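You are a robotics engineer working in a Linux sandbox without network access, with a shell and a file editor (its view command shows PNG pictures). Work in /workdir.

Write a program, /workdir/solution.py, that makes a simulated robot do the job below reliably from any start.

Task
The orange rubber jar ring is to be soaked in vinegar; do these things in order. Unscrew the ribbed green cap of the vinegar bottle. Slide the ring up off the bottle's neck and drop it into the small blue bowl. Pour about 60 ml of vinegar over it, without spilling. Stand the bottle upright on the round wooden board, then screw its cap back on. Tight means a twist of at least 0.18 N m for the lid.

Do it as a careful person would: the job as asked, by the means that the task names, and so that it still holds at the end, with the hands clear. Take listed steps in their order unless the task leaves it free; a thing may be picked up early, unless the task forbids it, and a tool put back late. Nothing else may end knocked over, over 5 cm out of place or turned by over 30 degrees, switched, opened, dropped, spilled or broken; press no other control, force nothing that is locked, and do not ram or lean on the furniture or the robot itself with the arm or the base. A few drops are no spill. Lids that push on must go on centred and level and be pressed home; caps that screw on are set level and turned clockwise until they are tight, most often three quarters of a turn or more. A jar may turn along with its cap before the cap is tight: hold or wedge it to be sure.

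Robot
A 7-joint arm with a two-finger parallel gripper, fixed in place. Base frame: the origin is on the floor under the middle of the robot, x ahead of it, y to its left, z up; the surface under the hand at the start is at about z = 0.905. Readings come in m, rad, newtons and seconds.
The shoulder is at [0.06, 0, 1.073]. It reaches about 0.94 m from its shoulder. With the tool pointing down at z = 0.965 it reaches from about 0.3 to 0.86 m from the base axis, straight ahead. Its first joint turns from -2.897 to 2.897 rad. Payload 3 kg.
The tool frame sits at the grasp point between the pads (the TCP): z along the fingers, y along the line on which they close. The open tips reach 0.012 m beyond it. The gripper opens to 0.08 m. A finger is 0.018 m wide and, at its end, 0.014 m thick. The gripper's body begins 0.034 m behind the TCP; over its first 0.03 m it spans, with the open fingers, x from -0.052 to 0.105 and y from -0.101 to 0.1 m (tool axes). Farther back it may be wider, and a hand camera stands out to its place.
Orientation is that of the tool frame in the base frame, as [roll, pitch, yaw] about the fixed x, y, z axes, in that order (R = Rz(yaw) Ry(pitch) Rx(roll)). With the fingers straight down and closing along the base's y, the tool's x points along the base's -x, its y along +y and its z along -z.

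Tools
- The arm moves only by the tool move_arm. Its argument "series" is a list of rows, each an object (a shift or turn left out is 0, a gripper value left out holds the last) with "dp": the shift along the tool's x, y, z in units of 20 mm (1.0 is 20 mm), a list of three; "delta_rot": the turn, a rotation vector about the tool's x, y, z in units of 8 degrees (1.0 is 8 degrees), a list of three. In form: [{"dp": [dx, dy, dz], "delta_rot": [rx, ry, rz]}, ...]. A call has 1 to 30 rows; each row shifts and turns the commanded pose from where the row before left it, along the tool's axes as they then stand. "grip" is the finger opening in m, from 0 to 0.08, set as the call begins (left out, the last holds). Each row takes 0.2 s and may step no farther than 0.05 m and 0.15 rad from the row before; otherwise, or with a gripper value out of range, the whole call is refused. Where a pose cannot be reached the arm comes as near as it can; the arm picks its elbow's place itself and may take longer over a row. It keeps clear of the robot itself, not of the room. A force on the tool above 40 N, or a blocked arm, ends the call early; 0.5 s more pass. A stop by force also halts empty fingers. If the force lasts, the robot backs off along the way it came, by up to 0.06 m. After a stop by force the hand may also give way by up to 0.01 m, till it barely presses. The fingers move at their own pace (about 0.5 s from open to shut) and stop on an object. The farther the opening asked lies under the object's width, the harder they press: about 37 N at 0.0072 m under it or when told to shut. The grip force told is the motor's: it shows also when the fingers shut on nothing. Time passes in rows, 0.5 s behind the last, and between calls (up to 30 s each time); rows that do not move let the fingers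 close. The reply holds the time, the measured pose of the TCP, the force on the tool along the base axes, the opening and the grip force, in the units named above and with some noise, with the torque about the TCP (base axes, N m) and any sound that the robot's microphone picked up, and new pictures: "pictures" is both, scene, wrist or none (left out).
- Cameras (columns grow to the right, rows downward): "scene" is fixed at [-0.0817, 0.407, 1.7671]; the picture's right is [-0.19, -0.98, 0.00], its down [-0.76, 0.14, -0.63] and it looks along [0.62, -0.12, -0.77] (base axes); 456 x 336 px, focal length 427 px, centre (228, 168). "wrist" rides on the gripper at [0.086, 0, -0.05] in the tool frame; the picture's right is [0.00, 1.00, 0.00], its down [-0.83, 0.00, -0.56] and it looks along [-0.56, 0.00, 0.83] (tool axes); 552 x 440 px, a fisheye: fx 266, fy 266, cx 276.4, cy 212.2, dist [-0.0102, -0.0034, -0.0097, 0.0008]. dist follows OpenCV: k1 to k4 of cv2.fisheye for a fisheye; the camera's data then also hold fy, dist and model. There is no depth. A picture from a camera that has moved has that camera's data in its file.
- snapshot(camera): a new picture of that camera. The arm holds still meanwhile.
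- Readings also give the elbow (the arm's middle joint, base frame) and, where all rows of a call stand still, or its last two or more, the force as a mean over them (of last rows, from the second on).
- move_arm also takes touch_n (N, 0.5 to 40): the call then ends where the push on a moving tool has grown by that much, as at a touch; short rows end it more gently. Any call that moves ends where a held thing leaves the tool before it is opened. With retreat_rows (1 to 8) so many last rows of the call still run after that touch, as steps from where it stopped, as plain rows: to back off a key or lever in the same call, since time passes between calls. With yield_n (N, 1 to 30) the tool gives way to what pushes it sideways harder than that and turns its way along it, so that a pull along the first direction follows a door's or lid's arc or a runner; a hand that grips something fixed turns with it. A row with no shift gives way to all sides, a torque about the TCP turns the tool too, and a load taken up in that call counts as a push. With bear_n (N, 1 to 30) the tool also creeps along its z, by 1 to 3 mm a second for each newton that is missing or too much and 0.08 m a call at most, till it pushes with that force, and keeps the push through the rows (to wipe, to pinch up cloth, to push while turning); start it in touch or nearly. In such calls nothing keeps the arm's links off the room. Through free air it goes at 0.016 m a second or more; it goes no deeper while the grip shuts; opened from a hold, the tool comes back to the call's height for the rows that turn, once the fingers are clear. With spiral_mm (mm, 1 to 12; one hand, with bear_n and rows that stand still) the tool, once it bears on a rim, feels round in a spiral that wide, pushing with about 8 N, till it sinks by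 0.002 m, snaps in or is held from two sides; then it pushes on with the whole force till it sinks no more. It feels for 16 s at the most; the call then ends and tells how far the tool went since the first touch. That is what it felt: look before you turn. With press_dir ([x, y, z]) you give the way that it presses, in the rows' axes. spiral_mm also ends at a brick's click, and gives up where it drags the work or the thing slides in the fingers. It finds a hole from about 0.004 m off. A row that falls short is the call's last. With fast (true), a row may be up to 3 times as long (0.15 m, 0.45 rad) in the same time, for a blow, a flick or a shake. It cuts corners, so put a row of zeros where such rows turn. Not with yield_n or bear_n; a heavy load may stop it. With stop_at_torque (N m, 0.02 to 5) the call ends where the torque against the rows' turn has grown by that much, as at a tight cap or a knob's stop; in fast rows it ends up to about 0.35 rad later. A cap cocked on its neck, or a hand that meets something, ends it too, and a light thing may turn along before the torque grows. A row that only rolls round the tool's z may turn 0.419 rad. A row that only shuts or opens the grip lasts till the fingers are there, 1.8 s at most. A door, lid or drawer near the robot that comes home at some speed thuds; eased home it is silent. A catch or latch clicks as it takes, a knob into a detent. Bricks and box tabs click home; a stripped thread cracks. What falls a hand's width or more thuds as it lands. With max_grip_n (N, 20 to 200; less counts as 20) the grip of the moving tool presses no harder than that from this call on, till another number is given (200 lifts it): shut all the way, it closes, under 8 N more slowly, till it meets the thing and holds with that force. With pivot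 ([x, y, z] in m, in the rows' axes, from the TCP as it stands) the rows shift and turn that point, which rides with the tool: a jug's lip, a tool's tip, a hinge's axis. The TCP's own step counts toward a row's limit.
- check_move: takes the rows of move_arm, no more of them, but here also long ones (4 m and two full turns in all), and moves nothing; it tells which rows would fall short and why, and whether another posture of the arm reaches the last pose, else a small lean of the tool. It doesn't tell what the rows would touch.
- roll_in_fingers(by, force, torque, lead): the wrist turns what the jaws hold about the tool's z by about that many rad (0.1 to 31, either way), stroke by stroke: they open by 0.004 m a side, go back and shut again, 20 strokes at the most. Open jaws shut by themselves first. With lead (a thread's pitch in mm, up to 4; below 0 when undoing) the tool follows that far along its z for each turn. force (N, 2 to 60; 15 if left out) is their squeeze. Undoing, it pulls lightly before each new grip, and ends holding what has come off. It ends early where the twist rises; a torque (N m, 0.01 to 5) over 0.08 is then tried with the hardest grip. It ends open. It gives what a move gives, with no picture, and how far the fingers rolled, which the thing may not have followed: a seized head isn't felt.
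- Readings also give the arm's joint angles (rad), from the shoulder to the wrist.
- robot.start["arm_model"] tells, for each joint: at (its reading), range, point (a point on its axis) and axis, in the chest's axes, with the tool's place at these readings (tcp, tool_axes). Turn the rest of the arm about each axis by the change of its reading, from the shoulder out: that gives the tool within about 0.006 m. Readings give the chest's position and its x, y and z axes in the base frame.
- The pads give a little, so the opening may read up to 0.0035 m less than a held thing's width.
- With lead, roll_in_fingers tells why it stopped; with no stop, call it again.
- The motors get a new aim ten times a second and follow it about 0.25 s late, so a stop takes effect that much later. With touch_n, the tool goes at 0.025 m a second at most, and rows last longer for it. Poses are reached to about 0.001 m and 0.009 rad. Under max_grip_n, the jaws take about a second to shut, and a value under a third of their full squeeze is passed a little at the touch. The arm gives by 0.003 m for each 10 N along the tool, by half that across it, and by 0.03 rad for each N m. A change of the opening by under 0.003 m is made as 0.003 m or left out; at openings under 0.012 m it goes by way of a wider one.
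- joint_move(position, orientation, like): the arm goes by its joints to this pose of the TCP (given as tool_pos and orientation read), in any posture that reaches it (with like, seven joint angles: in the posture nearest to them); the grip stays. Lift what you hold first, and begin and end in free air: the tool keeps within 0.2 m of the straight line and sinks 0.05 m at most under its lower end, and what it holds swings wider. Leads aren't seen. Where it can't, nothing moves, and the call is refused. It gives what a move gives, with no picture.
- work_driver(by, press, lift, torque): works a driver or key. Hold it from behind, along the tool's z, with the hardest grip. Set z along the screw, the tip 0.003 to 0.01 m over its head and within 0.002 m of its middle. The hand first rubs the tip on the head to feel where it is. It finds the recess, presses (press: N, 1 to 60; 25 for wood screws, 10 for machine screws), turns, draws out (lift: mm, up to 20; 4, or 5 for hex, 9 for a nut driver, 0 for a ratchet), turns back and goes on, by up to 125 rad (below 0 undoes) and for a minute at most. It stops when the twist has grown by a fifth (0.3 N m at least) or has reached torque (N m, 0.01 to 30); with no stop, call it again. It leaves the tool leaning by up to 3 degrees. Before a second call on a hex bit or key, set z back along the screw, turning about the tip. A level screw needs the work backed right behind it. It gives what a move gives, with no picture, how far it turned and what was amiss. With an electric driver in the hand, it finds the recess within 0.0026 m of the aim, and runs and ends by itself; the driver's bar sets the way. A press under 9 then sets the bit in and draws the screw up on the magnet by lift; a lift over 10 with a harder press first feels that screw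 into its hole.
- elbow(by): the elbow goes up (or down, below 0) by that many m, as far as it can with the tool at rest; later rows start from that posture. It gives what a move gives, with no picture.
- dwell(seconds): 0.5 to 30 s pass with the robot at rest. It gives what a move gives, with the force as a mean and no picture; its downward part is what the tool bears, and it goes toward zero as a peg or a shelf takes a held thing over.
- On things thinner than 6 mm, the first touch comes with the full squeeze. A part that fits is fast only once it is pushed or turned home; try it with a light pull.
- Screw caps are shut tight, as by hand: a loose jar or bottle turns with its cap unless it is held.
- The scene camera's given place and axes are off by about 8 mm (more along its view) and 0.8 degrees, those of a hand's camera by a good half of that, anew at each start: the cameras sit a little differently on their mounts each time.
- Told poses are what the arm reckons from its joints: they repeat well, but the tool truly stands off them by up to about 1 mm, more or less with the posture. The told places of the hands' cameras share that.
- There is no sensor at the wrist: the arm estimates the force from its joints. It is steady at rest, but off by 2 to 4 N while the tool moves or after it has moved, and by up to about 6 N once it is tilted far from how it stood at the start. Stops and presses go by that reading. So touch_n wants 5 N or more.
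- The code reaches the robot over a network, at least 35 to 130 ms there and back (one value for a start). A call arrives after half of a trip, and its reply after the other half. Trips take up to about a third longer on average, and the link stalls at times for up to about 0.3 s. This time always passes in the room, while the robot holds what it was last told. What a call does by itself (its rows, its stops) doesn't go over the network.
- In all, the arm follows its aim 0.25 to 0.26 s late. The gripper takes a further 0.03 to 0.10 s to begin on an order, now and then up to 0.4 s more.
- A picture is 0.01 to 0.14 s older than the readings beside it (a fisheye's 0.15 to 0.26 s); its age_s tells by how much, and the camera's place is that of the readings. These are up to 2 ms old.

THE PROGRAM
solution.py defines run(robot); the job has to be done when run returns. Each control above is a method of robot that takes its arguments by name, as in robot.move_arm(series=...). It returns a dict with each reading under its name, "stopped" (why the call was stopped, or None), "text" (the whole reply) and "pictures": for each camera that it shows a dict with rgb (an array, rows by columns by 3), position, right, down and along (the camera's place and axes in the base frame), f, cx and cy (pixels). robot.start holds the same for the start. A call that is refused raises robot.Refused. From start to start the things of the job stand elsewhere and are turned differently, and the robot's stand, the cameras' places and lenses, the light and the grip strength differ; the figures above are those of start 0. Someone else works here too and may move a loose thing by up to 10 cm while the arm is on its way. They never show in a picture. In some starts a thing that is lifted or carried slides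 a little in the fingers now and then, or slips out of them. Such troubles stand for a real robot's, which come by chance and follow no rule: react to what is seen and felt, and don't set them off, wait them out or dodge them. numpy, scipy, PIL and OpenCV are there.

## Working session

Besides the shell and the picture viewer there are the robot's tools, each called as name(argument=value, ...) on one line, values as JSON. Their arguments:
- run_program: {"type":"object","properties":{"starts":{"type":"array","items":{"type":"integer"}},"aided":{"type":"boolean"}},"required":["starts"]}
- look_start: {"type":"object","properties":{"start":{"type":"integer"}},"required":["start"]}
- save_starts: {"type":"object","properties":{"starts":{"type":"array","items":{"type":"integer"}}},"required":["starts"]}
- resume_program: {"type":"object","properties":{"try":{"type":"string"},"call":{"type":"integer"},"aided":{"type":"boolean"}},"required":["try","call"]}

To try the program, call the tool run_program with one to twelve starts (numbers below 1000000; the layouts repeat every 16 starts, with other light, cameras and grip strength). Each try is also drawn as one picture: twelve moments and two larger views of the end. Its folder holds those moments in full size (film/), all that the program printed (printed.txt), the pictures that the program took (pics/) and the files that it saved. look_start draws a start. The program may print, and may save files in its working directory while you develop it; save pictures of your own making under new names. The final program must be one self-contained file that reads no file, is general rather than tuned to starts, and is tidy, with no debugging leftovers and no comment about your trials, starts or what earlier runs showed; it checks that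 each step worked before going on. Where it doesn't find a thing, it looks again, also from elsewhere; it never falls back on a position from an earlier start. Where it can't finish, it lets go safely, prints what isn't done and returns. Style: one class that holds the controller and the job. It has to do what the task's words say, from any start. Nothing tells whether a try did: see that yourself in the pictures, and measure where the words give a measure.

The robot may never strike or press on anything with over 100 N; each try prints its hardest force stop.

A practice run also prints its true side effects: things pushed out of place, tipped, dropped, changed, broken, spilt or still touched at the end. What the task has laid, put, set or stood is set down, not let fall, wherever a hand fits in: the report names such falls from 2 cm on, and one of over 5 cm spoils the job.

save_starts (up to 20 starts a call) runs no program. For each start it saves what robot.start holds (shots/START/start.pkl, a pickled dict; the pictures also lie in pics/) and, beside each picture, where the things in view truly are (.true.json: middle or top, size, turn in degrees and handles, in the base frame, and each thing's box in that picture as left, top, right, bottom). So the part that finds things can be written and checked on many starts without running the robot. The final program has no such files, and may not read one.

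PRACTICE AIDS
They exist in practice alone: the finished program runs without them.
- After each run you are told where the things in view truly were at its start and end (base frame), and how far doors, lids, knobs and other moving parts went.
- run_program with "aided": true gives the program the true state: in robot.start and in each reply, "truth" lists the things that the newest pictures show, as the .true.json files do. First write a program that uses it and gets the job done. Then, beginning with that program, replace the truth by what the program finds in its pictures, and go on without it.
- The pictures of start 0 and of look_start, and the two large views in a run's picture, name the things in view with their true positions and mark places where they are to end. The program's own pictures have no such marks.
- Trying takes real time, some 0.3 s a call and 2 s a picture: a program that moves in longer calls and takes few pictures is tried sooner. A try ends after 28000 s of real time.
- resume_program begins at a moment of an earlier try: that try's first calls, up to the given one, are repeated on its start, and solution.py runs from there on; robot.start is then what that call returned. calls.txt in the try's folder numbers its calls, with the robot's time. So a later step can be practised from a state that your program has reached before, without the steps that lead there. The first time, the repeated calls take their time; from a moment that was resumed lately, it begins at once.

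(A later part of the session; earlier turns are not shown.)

```bash
cd /workdir; head -c 29000 src/e_job.py
```

```text
    # ------------------------------------------------------------------ coming to things

    def come_to(self, name, paths_at, meant, lead=()):
        """Goes to the best of the paths at a thing and looks at it there; follows the thing if it has been moved.

        The look is taken after the path's poses named in lead. Gives the path's index and the picture.
        """
        for _ in range(4):
            place = self.place[name]
            paths = paths_at(place)
            index = self.travel(paths, meant)
            if index is None:
                raise RuntimeError(f'there is no way to get at the {name}')
            self.go(*(paths[index][k] for k in lead))
            picture = self.look()
            seen = self.see(name, picture)
            if seen and apart(self.place[name], place) < 0.015:
                return index, picture
            if lead:
                self.go(paths[index][0])
            if not seen:
                self.search(name)
        raise RuntimeError(f'the {name} does not stay where it was seen')

    def check_still(self, name):
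        """Looks once more that a thing is where it was, and gives the picture."""
        place, picture = self.place[name], self.look()
        if not self.see(name, picture) or apart(self.place[name], place) > 0.012:
            raise RuntimeError(f'the {name} is no longer where it was')
        return picture

    def close_in(self, name, peek, *poses):
        """Goes from the peek through poses where the bottle hides a thing; goes back to look if it seems moved."""
        self.go(*poses, step=0.03)
        if self.seems_moved(name):
            self.go(*poses[-2::-1], peek, step=0.03)
            self.check_still(name)
            self.go(*poses, step=0.03)

    def side_headings(self, place, sides=(1, -1)):
        return self.bearing(place) + np.radians([side * angle for side in sides for angle in range(20, 121, 10)])

    def side_paths(self, place, height, sides=(1, -1)):
        """Ways of the level hand down along the bottle, in to its axis at this height, and up again."""
        stations = ((0.03, 0.31), (0.015, 0.26), (0.015, 0.205), (0.015, height), (GRASP_BACK, height),
                    (GRASP_BACK, height + 0.1))
        return [[(place + UP * rise - back * way(heading), attitude(heading, 90 * DEG)) for back, rise in stations]
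                for heading in self.side_headings(place, sides)]

    def come_beside(self, height, sides=(1, -1)):
        """Brings the open fingers to either side of the bottle at this height, looking as they go."""
        self.grip(0.08)
        index, _ = self.come_to('bottle', lambda place: self.side_paths(place, height, sides), ('bottle',))
        for station in (1, 2, 3):
            p, r = self.side_paths(self.place['bottle'], height, sides)[index][station]
            self.go((at(p, self.aim[0][2]), r))
            if self.lower(self.aim[0][2] - p[2], 8):
                raise RuntimeError('the hand met something beside the bottle')
            if station < 3:
                self.check_still('bottle')
        self.go_exactly(self.side_paths(self.place['bottle'], height, sides)[index][4])

    def put_down(self):
        """Sets what the hand holds on a free place of the table and draws the hand away."""
        name = self.held
        tilt, roll = self.lean[:2] if name == 'cap' else (90 * DEG * (name == 'bottle'), 0.0)
        height = GRASP_H if name == 'bottle' else cap_hold(tilt)
        for place in self.free_places():
            paths = [[(place + UP * (height + rise), attitude(heading, tilt, roll)) for rise in (0.07, 0.02, 0.0)]
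                     for heading in np.radians(range(-180, 180, 15))]
            index = self.travel(paths, ('table',))
            if index is not None:
                break
        else:
            raise RuntimeError(f'there is no free place for the {name}')
        self.go(paths[index][1], step=0.02)
        self.lower(0.035)
        self.log('put down', self.p - paths[index][2][0])
        self.shift(0.001 * UP)
        self.held, self.place[name] = None, at(self.p, self.table)
        self.withdraw()

    def withdraw(self):
        """Opens the fingers and draws them back and up."""
        self.grip(min(0.08, self.width + 0.008))
        self.grip(0.08)
        self.shift(-0.015 * self.r[:, 2])
        self.shift(0.05 * UP - 0.04 * at(self.r[:, 2], 0.0), step=0.025)

    # ------------------------------------------------------------------ the cap

    def cap_paths(self, seat, lean, sense):
        """Ways to a cap whose lower edge is at seat: a swing above it to see it from three sides, the way down, and
        a stroke about its axis, counter-clockwise for sense 1. On the table (sense 0) there is no stroke."""
        tilt, roll, stroke = lean
        centre = seat + UP * cap_hold(tilt)
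        swing = sense * stroke or 80 * DEG
        paths = []
        for middle in self.bearing(seat) + np.radians(range(-40, 41, 5) if tilt and sense else range(-180, 180, 15)):
            headings = middle + swing * np.linspace(-0.5, 0.5, 9)
            rs = [attitude(heading, tilt, roll) for heading in headings]
            hovers = [(centre + 0.06 * UP - 0.05 * np.sin(tilt) * way(heading), r) for heading, r in zip(headings, rs)]
            paths.append(hovers[::-2] + [(centre + 0.03 * UP, rs[0])] + [(centre, r) for r in rs[:9 if sense else 1]])
        return paths

    def choose_lean(self, sense):
        """The most upright way of holding the cap (tilt, roll, stroke) that the arm has room for at the bottle."""
        costs = []
        for lean in np.radians(LEANS):
            ranked = self.rate(self.cap_paths(self.place['bottle'] + UP * CAP_SEAT, lean, sense), ('bottle',))
            costs.append(ranked[0][0] if ranked else np.inf)
            if costs[-1] < 1.25:
                break
        if not np.isfinite(min(costs)):
            raise RuntimeError('the top of the bottle is out of reach')
        return np.radians(LEANS[int(np.argmin(costs))])

    def aim_at(self, name, sense):
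        """Fixes the axis of the cap, or of the neck, and comes close over it. Gives the pose that holds the cap there."""
        def paths_at(place):
            return self.cap_paths(place + UP * (CAP_SEAT if name == 'bottle' else 0.0), self.lean, sense)

        index, picture = self.come_to(name, paths_at, (name, 'table'))
        path, pictures = paths_at(self.place[name])[index], [picture]
        for hovers in (path[1:3], path[3:5]):
            self.go(*hovers)
            pictures.append(self.check_still(name))
        self.fix_axis(name, pictures)
        path = paths_at(self.place[name])[index]
        self.go_exactly(path[5])
        return path[6]

    def pinch_cap(self, pose):
        self.go_exactly(pose)
        self.swung = 0.0
        if abs(self.grip(0.0) - 2 * CAP_R) > 0.004:
            raise RuntimeError('the fingers missed the cap')

    def take_cap(self, name, sense):
        """Pinches the cap, which is on the bottle or stands by itself, for turning it in this sense."""
        self.grip(0.08)
        self.lean = self.choose_lean(sense)
        self.pinch_cap(self.aim_at(name, sense if name == 'bottle' else 0))

    def press(self, newtons, angle=0.0):
        """Turns the hand about the bottle's axis, while it moves so as to stay on that axis and press down this hard."""
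        p, r = self.aim
        move = at(0.5 * (self.place['bottle'] - self.p), (self.reply['ft_force'][2] - newtons) / STIFFNESS)
        self.go((p + move, turn(UP * angle) @ r), swing=0.1)

    def unload(self):
        self.go((self.p, self.aim[1]))

    def regrip(self, sense, rise):
        """Lets go of the cap, swings back by a stroke and pinches the cap anew, so much over its tight height."""
        tilt, _, stroke = self.lean
        self.unload()
        self.grip(0.06)
        self.place['bottle'] = at(self.p, self.place['bottle'][2])
        hold, r, pictures = UP * (CAP_SEAT + cap_hold(tilt) + rise), self.aim[1], []
        for share in (0.0, 0.5, 1.0):
            self.go((self.place['bottle'] + hold, turn(-sense * UP * stroke * share) @ r))
            pictures.append(self.look())
        self.fix_axis('bottle', pictures)
        self.pinch_cap((self.place['bottle'] + hold, self.aim[1]))

    def twist(self, sense, newtons, enough):
        """Turns the pinched cap under a press, stroke by stroke, until enough(angle, rise, twists felt) holds.

        The press makes the bottle's foot grip what it stands on. Gives the cap's rise and the twists.
        """
        stroke = self.lean[2]
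        part = stroke / np.ceil(stroke / (35 * DEG))
        rise, twists = 0.0, []
        while not enough(len(twists) * part, rise, twists):
            if self.swung > stroke - part / 2:
                self.regrip(sense, 0.001 if newtons == HARD else THREAD_RISE)
            for _ in range(8):
                if abs(self.reply['ft_force'][2] - newtons) > 3:
                    self.press(newtons)
            height = self.p[2]
            self.press(newtons, sense * part)
            self.swung += part
            rise += self.p[2] - height
            twists.append(-sense * np.dot(self.reply['torque'], self.r[:, 2]) / self.r[2, 2])
            self.log('twist', len(twists) * part / DEG, 'rise', rise * 1000, twists[-1], (self.p - self.place['bottle'])[:2] * 1000)
        return rise, twists

    def unscrew(self):
        self.take_cap('bottle', 1)
        self.twist(1, HARD, lambda angle, rise, _: angle > (130 if rise > 0.0009 else 395) * DEG)
        self.twist(1, GENTLE, lambda angle, *_: angle > 260 * DEG)
        self.unload()
        foot = at(self.p, self.place['bottle'][2])
        self.shift(0.03 * UP, step=0.006)
        aside = 0.015 * self.r[:, 1]
        self.shift(aside)
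        picture = self.look()
        stayed, came = (self.evidence('ring', picture, foot + UP * RING_SEAT + shift, 0.004, 0.001)[0].max()
                        for shift in (0.0, 0.027 * UP + aside))
        self.log('lift test', stayed, came)
        if came > stayed:
            self.shift(-aside)
            raise RuntimeError('the bottle turned with its cap')
        self.held, self.marks, self.place['bottle'] = 'cap', ('band',), foot
        self.shift(0.03 * UP - 0.04 * way(self.bearing(self.p)))

    def uncap(self):
        if 'cap' in self.marks:
            self.unscrew()
        if self.held == 'cap':
            self.put_down()
        if not self.see('cap', self.look()):
            self.search('cap')

    def seat_cap(self):
        """Lowers the held cap over the neck. Where it meets the lip instead, it tries close by in a widening spiral."""
        centre, r = self.aim_at('bottle', -1)
        self.go((centre + 0.022 * UP, r))
        for k in range(36):
            self.go_exactly((at(centre + 0.0006 * np.sqrt(k) * way(2.4 * k), self.aim[0][2]), r))
            self.lower(self.aim[0][2] - centre[2] + 0.006)
            self.log('touched', k, (self.p - centre) * 1000)
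            if self.p[2] < centre[2] + 0.009:
                self.held, self.marks, self.swung = None, ('cap',), 0.0
                self.place['bottle'] = at(self.p, self.place['bottle'][2])
                del self.place['cap']
                return
            self.shift(0.003 * UP)
        raise RuntimeError('the cap does not go over the neck')

    def recap(self):
        if 'cap' in self.marks:
            self.take_cap('bottle', -1)
        else:
            if self.held != 'cap':
                self.take_cap('cap', -1)
                self.held = 'cap'
                self.shift(0.07 * UP, step=0.02)
            self.seat_cap()

        def tight(twists):
            return np.mean(twists[-3:]) > np.mean(free + twists[:3]) + 0.14

        first_rise, free = self.twist(-1, GENTLE, lambda angle, *_: angle > 95 * DEG)
        rise, twists = self.twist(-1, HARD, lambda angle, _, twists: angle > 295 * DEG and tight(twists) or angle > 595 * DEG)
        self.unload()
        self.place['bottle'] = at(self.p, self.place['bottle'][2])
        self.withdraw()
        self.log('tight', tight(twists), first_rise * 1000, rise * 1000)
        if not tight(twists) and first_rise + rise > -THREAD_RISE / 2:
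            raise RuntimeError('the cap neither sank nor grew tight')
        self.check_still('bottle')

    # ------------------------------------------------------------------ the ring

    def fetch_ring(self):
        """Slides the ring up off the neck, or picks it up from where it has fallen."""
        self.come_beside(RING_SEAT - 0.004)
        if self.grip(RING_GRIP) < 0.045:
            self.withdraw()
            self.shift(0.08 * UP)
            self.pick_ring()
            return
        self.held, self.ring_off = 'ring', True
        self.shift(0.035 * UP, step=0.01)
        # The ring gives as it leaves the neck; lifted slowly there, it would slide out before the fingers follow.
        top = (self.aim[0] + 0.085 * UP, self.aim[1])
        if not self.go(top, step=0.028):
            self.go(top)

    def pick_ring(self):
        def paths_at(place):
            return [[(place + UP * height, attitude(heading, 0.0)) for height in (0.15, 0.04, 0.013)]
                    for heading in np.radians(range(-180, 180, 15))]

        self.ring_off = True
        self.search('ring')
        index, _ = self.come_to('ring', paths_at, ('table',))
        self.go(paths_at(self.place['ring'])[index][1])
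        self.lower(0.035)
        self.shift(0.001 * UP)
        self.held = 'ring'
        self.grip(RING_GRIP)
        self.shift(0.11 * UP, step=0.02)

    def drop_paths(self, place):
        """Ways to a look down into the bowl, and from there to just over its rim."""
        return [[(place + back * way(heading) + UP * height, attitude(heading, 45 * DEG))
                 for back, height in ((-0.03, 0.22), (0.0, 0.15), (0.008, 0.085))]
                for heading in np.radians(range(-180, 180, 15))]

    def drop_ring(self):
        index, _ = self.come_to('bowl', self.drop_paths, ('bowl',))
        hover, above, low = self.drop_paths(self.place['bowl'])[index]
        self.go(above, low, step=0.025)
        self.check_still('bowl')
        self.held = None
        self.grip(0.07)
        self.go(above, hover, grip=0.08)

    def ring_in_bowl(self):
        _, picture = self.come_to('bowl', self.drop_paths, ('bowl',))
        return self.spot('ring', [picture], self.place['bowl'] + 0.01 * UP, 0.025)[1] >= 1

    def move_ring(self):
        if self.held != 'ring':
            if self.ring_off and self.ring_in_bowl():
                return
            self.fetch_ring()
            squeezes = [self.note(self.robot.dwell(seconds=0.5))['grasp_force'] for _ in range(3)]
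            self.log('ring up', squeezes)
            if max(squeezes) < 0.6:
                self.held = None
                raise RuntimeError('the ring did not come along')
        self.drop_ring()
        if not self.ring_in_bowl():
            raise RuntimeError('the ring is not in the bowl')

    # ------------------------------------------------------------------ the bottle

    def peek(self, place, heading, sense):
        """Two poses beside a place: the held bottle upright, and tipped so that the camera sees past it."""
        hand = at(place + 0.132 * sense * way(heading + 90 * DEG) - 0.11 * way(heading), self.table + 0.2)
        return [(hand, attitude(heading, 90 * DEG, sense * tip * DEG)) for tip in (0, 30)]

    def pour_paths(self, place):
        """Rolls that tip the held bottle's mouth over the bowl, in either sense and from every side."""
        paths = []
        for sense, heading in itertools.product((1, -1), self.side_headings(place)):
            hand = at(place + 0.132 * sense * way(heading + 90 * DEG) - GRASP_BACK * way(heading), self.table + 0.125)
            paths.append(self.peek(place, heading, sense) + [
                (hand + UP * rise, attitude(heading, 90 * DEG, sense * tip))
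                for tip, rise in ((35 * DEG, 0.04), (READY_TIP, 0.0), (80 * DEG, 0.0), (LAST_TIP, 0.0))])
        return paths

    def stand_paths(self, place):
        """Ways to set the held bottle down on the board and draw the hand away."""
        paths = []
        for sense, heading in itertools.product((1, -1), self.side_headings(place)):
            stations = ((0.0, 0.07), (0.0, 0.025), (0.0, 0.0), (0.055, 0.05), (0.055, 0.18))
            paths.append(self.peek(place, heading, sense) + [
                (place + UP * (BOARD_H + GRASP_H + rise) - (GRASP_BACK + back) * way(heading), attitude(heading, 90 * DEG))
                for back, rise in stations])
        return paths

    def grasp_side(self):
        """The side (1 or -1) from which the hand holds the bottle best all the way: taking, pouring and standing."""
        costs = {1: 0.0, -1: 0.0}
        for paths, meant, self.held in ((self.pour_paths(self.place['bowl']), ('bowl',), 'bottle'),
                                        (self.stand_paths(self.place['board']), ('board', 'table'), 'bottle'),
                                        (self.side_paths(self.place['bottle'], GRASP_H), ('bottle',), None)):
            ranked = self.rate(paths, meant)
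            for side in costs:
                costs[side] += min([cost for cost, _, q, _ in ranked if side * q[4] > 0.5], default=100.0)
        return min(costs, key=costs.get)

    def take_bottle(self):
        self.come_beside(GRASP_H, (self.grasp_side(),))
        if abs(self.grip(0.0) - 2 * BOTTLE_R) > 0.005:
            raise RuntimeError('the fingers missed the bottle')
        self.held = 'bottle'
        self.shift(0.08 * UP, step=0.016)

    def measure(self, picture):
        """How many ml the bowl holds, and whether that is sure. The tint tells it roughly until an edge shows."""
        tint = self.floor_tint(picture)
        if self.dry_tint is None:
            self.dry_tint = tint
        rough = np.interp(self.dry_tint - tint, FILLS[3], FILLS[0])
        amount = self.amount_by_edge(picture) if rough > 15 else None
        if amount is None and rough > 20:
            self.note(self.robot.dwell(seconds=4))
            amount = self.amount_by_edge(self.check_still('bowl'))
        self.log('measured', self.tip / DEG, 'tint', self.dry_tint - tint, rough, 'edge', amount)
        return (rough, False) if amount is None else (amount, True)

    def pour(self):
        """Tips the bottle farther each time and lets it run out to its lip, and looks into the bowl in between."""
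        if self.held != 'bottle':
            self.take_bottle()
        index, picture = self.come_to('bowl', self.pour_paths, ('bowl',), lead=(1,))
        while True:
            upright, peek, near, (hand, r), further, _ = self.pour_paths(self.place['bowl'])[index]
            amount, sure = self.measure(picture)
            if amount > WANTED_ML - 5:
                break
            ml_per_degree = np.interp(self.tip / DEG, (73, 81), (14, 23))
            tip = self.tip + max(0.3, (WANTED_ML - 10 * (not sure) - amount) / ml_per_degree) * DEG
            if tip > LAST_TIP:
                raise RuntimeError('no more vinegar comes')
            self.close_in('bowl', peek, near, (hand, r))
            sense = np.sign(unturn(r.T @ further[1])[2])
            for angle in (tip - 6 * DEG, tip):
                self.go((hand, r @ turn([0, 0, sense * (angle - READY_TIP)])))
            self.note(self.robot.dwell(seconds=9))
            self.tip = max(self.tip + 0.1 * DEG, np.arccos(self.r[2, 0]))
            self.go((hand, r))
            self.go(near, peek, step=0.03)
            picture = self.check_still('bowl')
        print(f'The bowl holds about {amount:.0f} ml.')
        self.go(upright)

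    def stand_bottle(self):
        if self.held != 'bottle':
            self.take_bottle()
        index, _ = self.come_to('board', self.stand_paths, ('board', 'table'), lead=(1,))
        upright, peek, above, low, down, _, away = self.stand_paths(self.place['board'])[index]
        self.close_in('board', peek, upright, above, low)
        if not self.lower(0.033, 8):
            raise RuntimeError('the bottle did not meet the board')
        self.log('stood', self.p - down[0])
        self.held, self.place['bottle'] = None, self.place['board'] + UP * BOARD_H
        self.withdraw()
        self.go(away)
        picture = self.check_still('bottle')
        self.see('board', picture)
        if apart(self.place['bottle'], self.place['board']) > BOARD_R - BOTTLE_R:
            raise RuntimeError('the bottle stands at the edge of the board')

    # ------------------------------------------------------------------ the job

    def recover(self):
        """Brings the hand into free air after a step went wrong, with what it still holds and the bottle upright."""
        self.note(self.robot.dwell(seconds=0.5))
        if self.held in LEAST_WIDTH and self.width < LEAST_WIDTH[self.held]:
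            self.held, self.place[self.held] = None, at(self.p, self.table)
        if self.held == 'bottle':
            heading = np.arctan2(self.r[1, 2], self.r[0, 2])
            self.go((at(self.p, max(self.p[2], self.table + 0.2)), attitude(heading, 90 * DEG)))
        elif self.held:
            self.shift(0.04 * UP)
        else:
            self.unload()
            if self.width > LEAST_WIDTH['cap'] and self.reply['grasp_force'] > 15:
                self.lower(0.07)
            self.withdraw()

    def let_go(self):
        """Leaves the hand empty and clear of things."""
        self.recover()
        if self.held:
            self.put_down()

    def attempt(self, step, tries):
        """Does a step, and takes it up again where it goes wrong. Tells whether it got done."""
        for k in range(tries):
            try:
                if k:
                    self.recover()
                step()
                return True
            except (RuntimeError, self.robot.Refused) as trouble:
                print(f'Trouble: {trouble}.')
                self.aim = (self.p, self.r)
        return False

    def work(self):
        steps = [('find the things', self.survey),
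                 ('unscrew the cap', self.uncap),
                 ('slide the ring off the neck and drop it into the bowl', self.move_ring),
                 ('pour 60 ml of vinegar over the ring', self.pour),
                 ('stand the bottle on the board', self.stand_bottle),
                 ('screw the cap back on', self.recap)]
        for k, (_, step) in enumerate(steps):
            if not self.attempt(step, 6):
                self.attempt(self.let_go, 2)
                print('Not done: ' + '; '.join(words for words, _ in steps[k:]) + '.')
                return
        print('The job is done.')
```

```bash
cd /workdir; tail -c +29001 src/e_job.py; cat src/f_tail.py src/z_dev.py; cat dev/build.sh dev/resume.py
```

```text
def run(robot):
    Job(robot).work()


import pickle, time as _time, traceback
np.set_printoptions(precision=4, suppress=True, linewidth=220)
KEY = {'bottle': 'condiment bottle', 'bowl': 'small bowl', 'board': 'round cheese board', 'cap': 'lid', 'ring': 'rubber jar seal'}


class Spy:
    def __init__(s, robot):
        s.r, s.start, s.truth, s.calls, s.notes = robot, robot.start, {}, [('start', {}, robot.start)], []
        s.take(robot.start)

    def take(s, o):
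        for t in o.get('truth') or []:
            old = s.truth.get(t['name'])
            if old and t['name'] in (KEY['bowl'], KEY['board']) and apart(old['centre'], t['centre']) > 0.004:
                print('   [%d] !!MOVED %s %s -> %s' % (len(s.calls) - 1, t['name'], old['centre'], t['centre']))
            s.truth[t['name']] = t

    def __getattr__(s, name):
        if name == 'Refused':
            return s.r.Refused
        def call(**kw):
            o = getattr(s.r, name)(**kw)
            s.calls.append((name, kw, o)); s.take(o)
            extra = [l for l in o['text'].split('\n') if not l.startswith(('clock', 'tool_pos', 'orientation', 'ft_force', 'torque', 'grip_width', 'grasp_force', 'joint', 'elbow', 'chest', 'stops so far', 'mean force', 'truth', 'picture'))]
            extra = [l[:260] for l in extra if l.strip() and '.png' not in l and l != 'taken']
            extra = [l for l in extra if 'as much as was asked' not in l]
            if extra: print('   [%d] %s %s' % (len(s.calls) - 1, name, ' | '.join(extra)))
            return o
        return call


def _log(self, tag, *more):
    o = self.reply
    T = self.robot.truth
    seen = {t['name'] for t in self.robot.calls[-1][2].get('truth') or []}
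    tr = ' '.join('%s%s y%d t%d' % (n[:3], T[n]['centre'], T[n]['yaw'], T[n]['tilt']) for n in ('condiment bottle', 'lid', 'rubber jar seal') if n in seen)
    more = [round(float(m), 3) if isinstance(m, (float, np.floating)) else m for m in more]
    print('[%d] %.1fs %s' % (len(self.robot.calls) - 1, o['clock'], tag), *more, '| p', self.p, 'F', o['ft_force'], 'w', o['grip_width'], o['grasp_force'], tr, flush=True)


Job.log = _log


def _err(self, name, place):
    t = self.robot.truth.get(KEY[name])
    return ((np.array(place[:2]) - t['centre'][:2]) * 1000).round(1) if t else None


def _wrap(name):
    inner = getattr(Job, name)
    def outer(self, *a, **k):
        self.log('>> ' + name, self.q.round(2), *[x for x in a if isinstance(x, str)])
        try:
            return inner(self, *a, **k)
        except Exception as e:
            if not getattr(e, 'told', 0): self.log('!!RAISED', name, repr(e)); e.told = 1
            raise
    setattr(Job, name, outer)


for _n in STEPS:
    if hasattr(Job, _n): _wrap(_n)

_spot, _sight, _fix, _look, _lean = Job.spot, Job.sight, Job.fix_axis, Job.look, Job.choose_lean
def spot(self, name, pictures, middle, reach):
    place, score = _spot(self, name, pictures, middle, reach)
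    print('   [%d] spot %s %s n%d reach %.3f score %.2f err %s' % (len(self.robot.calls) - 1, name, 'w' if 'hand' in pictures[0] else 'SCENE', len(pictures), reach, score, _err(self, name, place)), place)
    return place, score
def sight(self, name, picture):
    out = _sight(self, name, picture); print('   sight', name, _err(self, 'cap' if 'cap' in self.marks else name, out)); return out
def fix_axis(self, name, pictures):
    _fix(self, name, pictures); print('   aimed', name, _err(self, 'cap' if 'cap' in self.marks else name, self.place[name]))
def look(self):
    import sys
    out = _look(self)
    state = {k: (dict(v) if isinstance(v, dict) else v) for k, v in vars(self).items() if k in 'mount table scene_error place wood marks held lean swung ring_off dry_tint tip bare tall'.split()}
    self.robot.notes.append(dict(state, call=len(self.robot.calls) - 1, by=[sys._getframe(k).f_code.co_name for k in (1, 2, 3)]))
    return out
def choose_lean(self, sense):
    out = _lean(self, sense); print('   lean', np.degrees(out)); return out
Job.spot, Job.sight, Job.fix_axis, Job.look, Job.choose_lean = spot, sight, fix_axis, look, choose_lean
_run = run


def run(robot):
    spy = Spy(robot)
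    try:
        _run(spy)
    except Exception:
        traceback.print_exc()
    finally:
        pickle.dump(spy.calls, open('calls.pkl', 'wb')); pickle.dump(spy.notes, open('notes.pkl', 'wb'))
        print('cpu %.0f' % _time.process_time() + '\n' * 1900)
#!/bin/bash
# build.sh [extra]   (env ASSIST=1 lets the truth stand in where vision fails)
cd /workdir/src
{ cat a_head.py b_motion.py c_plan.py d[0-9]_*.py e_job.py f_tail.py; echo "ASSIST=${ASSIST:-0}"; echo "STEPS='survey search recover let_go unscrew put_down fetch_ring pick_ring drop_ring ring_in_bowl take_bottle pour stand_bottle take_cap seat_cap recap'.split()"; cat $1 z_dev.py; } > ../solution.py
python3 -m py_compile ../solution.py


def resumed(robot, run, call):
    """A Job in the state of an earlier try at this call."""
    import pickle
    calls = pickle.load(open(f'/workdir/runs/{run}/calls.pkl', 'rb')); notes = pickle.load(open(f'/workdir/runs/{run}/notes.pkl', 'rb'))
    now = robot.start
    robot.start = dict(calls[0][2], **{k: v for k, v in now.items() if k != 'pictures'})
    for _, _, o in calls[:call + 1]: robot.take(o)
    job = Job(robot)
    n = [n for n in notes if n['call'] <= call][-1]
    job.mount, job.table, job.place, job.worn, job.held, job.wood, job.poured = n['mount'], n['table'], n['place'], n['worn'], n['held'], n['wood'], n['poured']
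    return job
```

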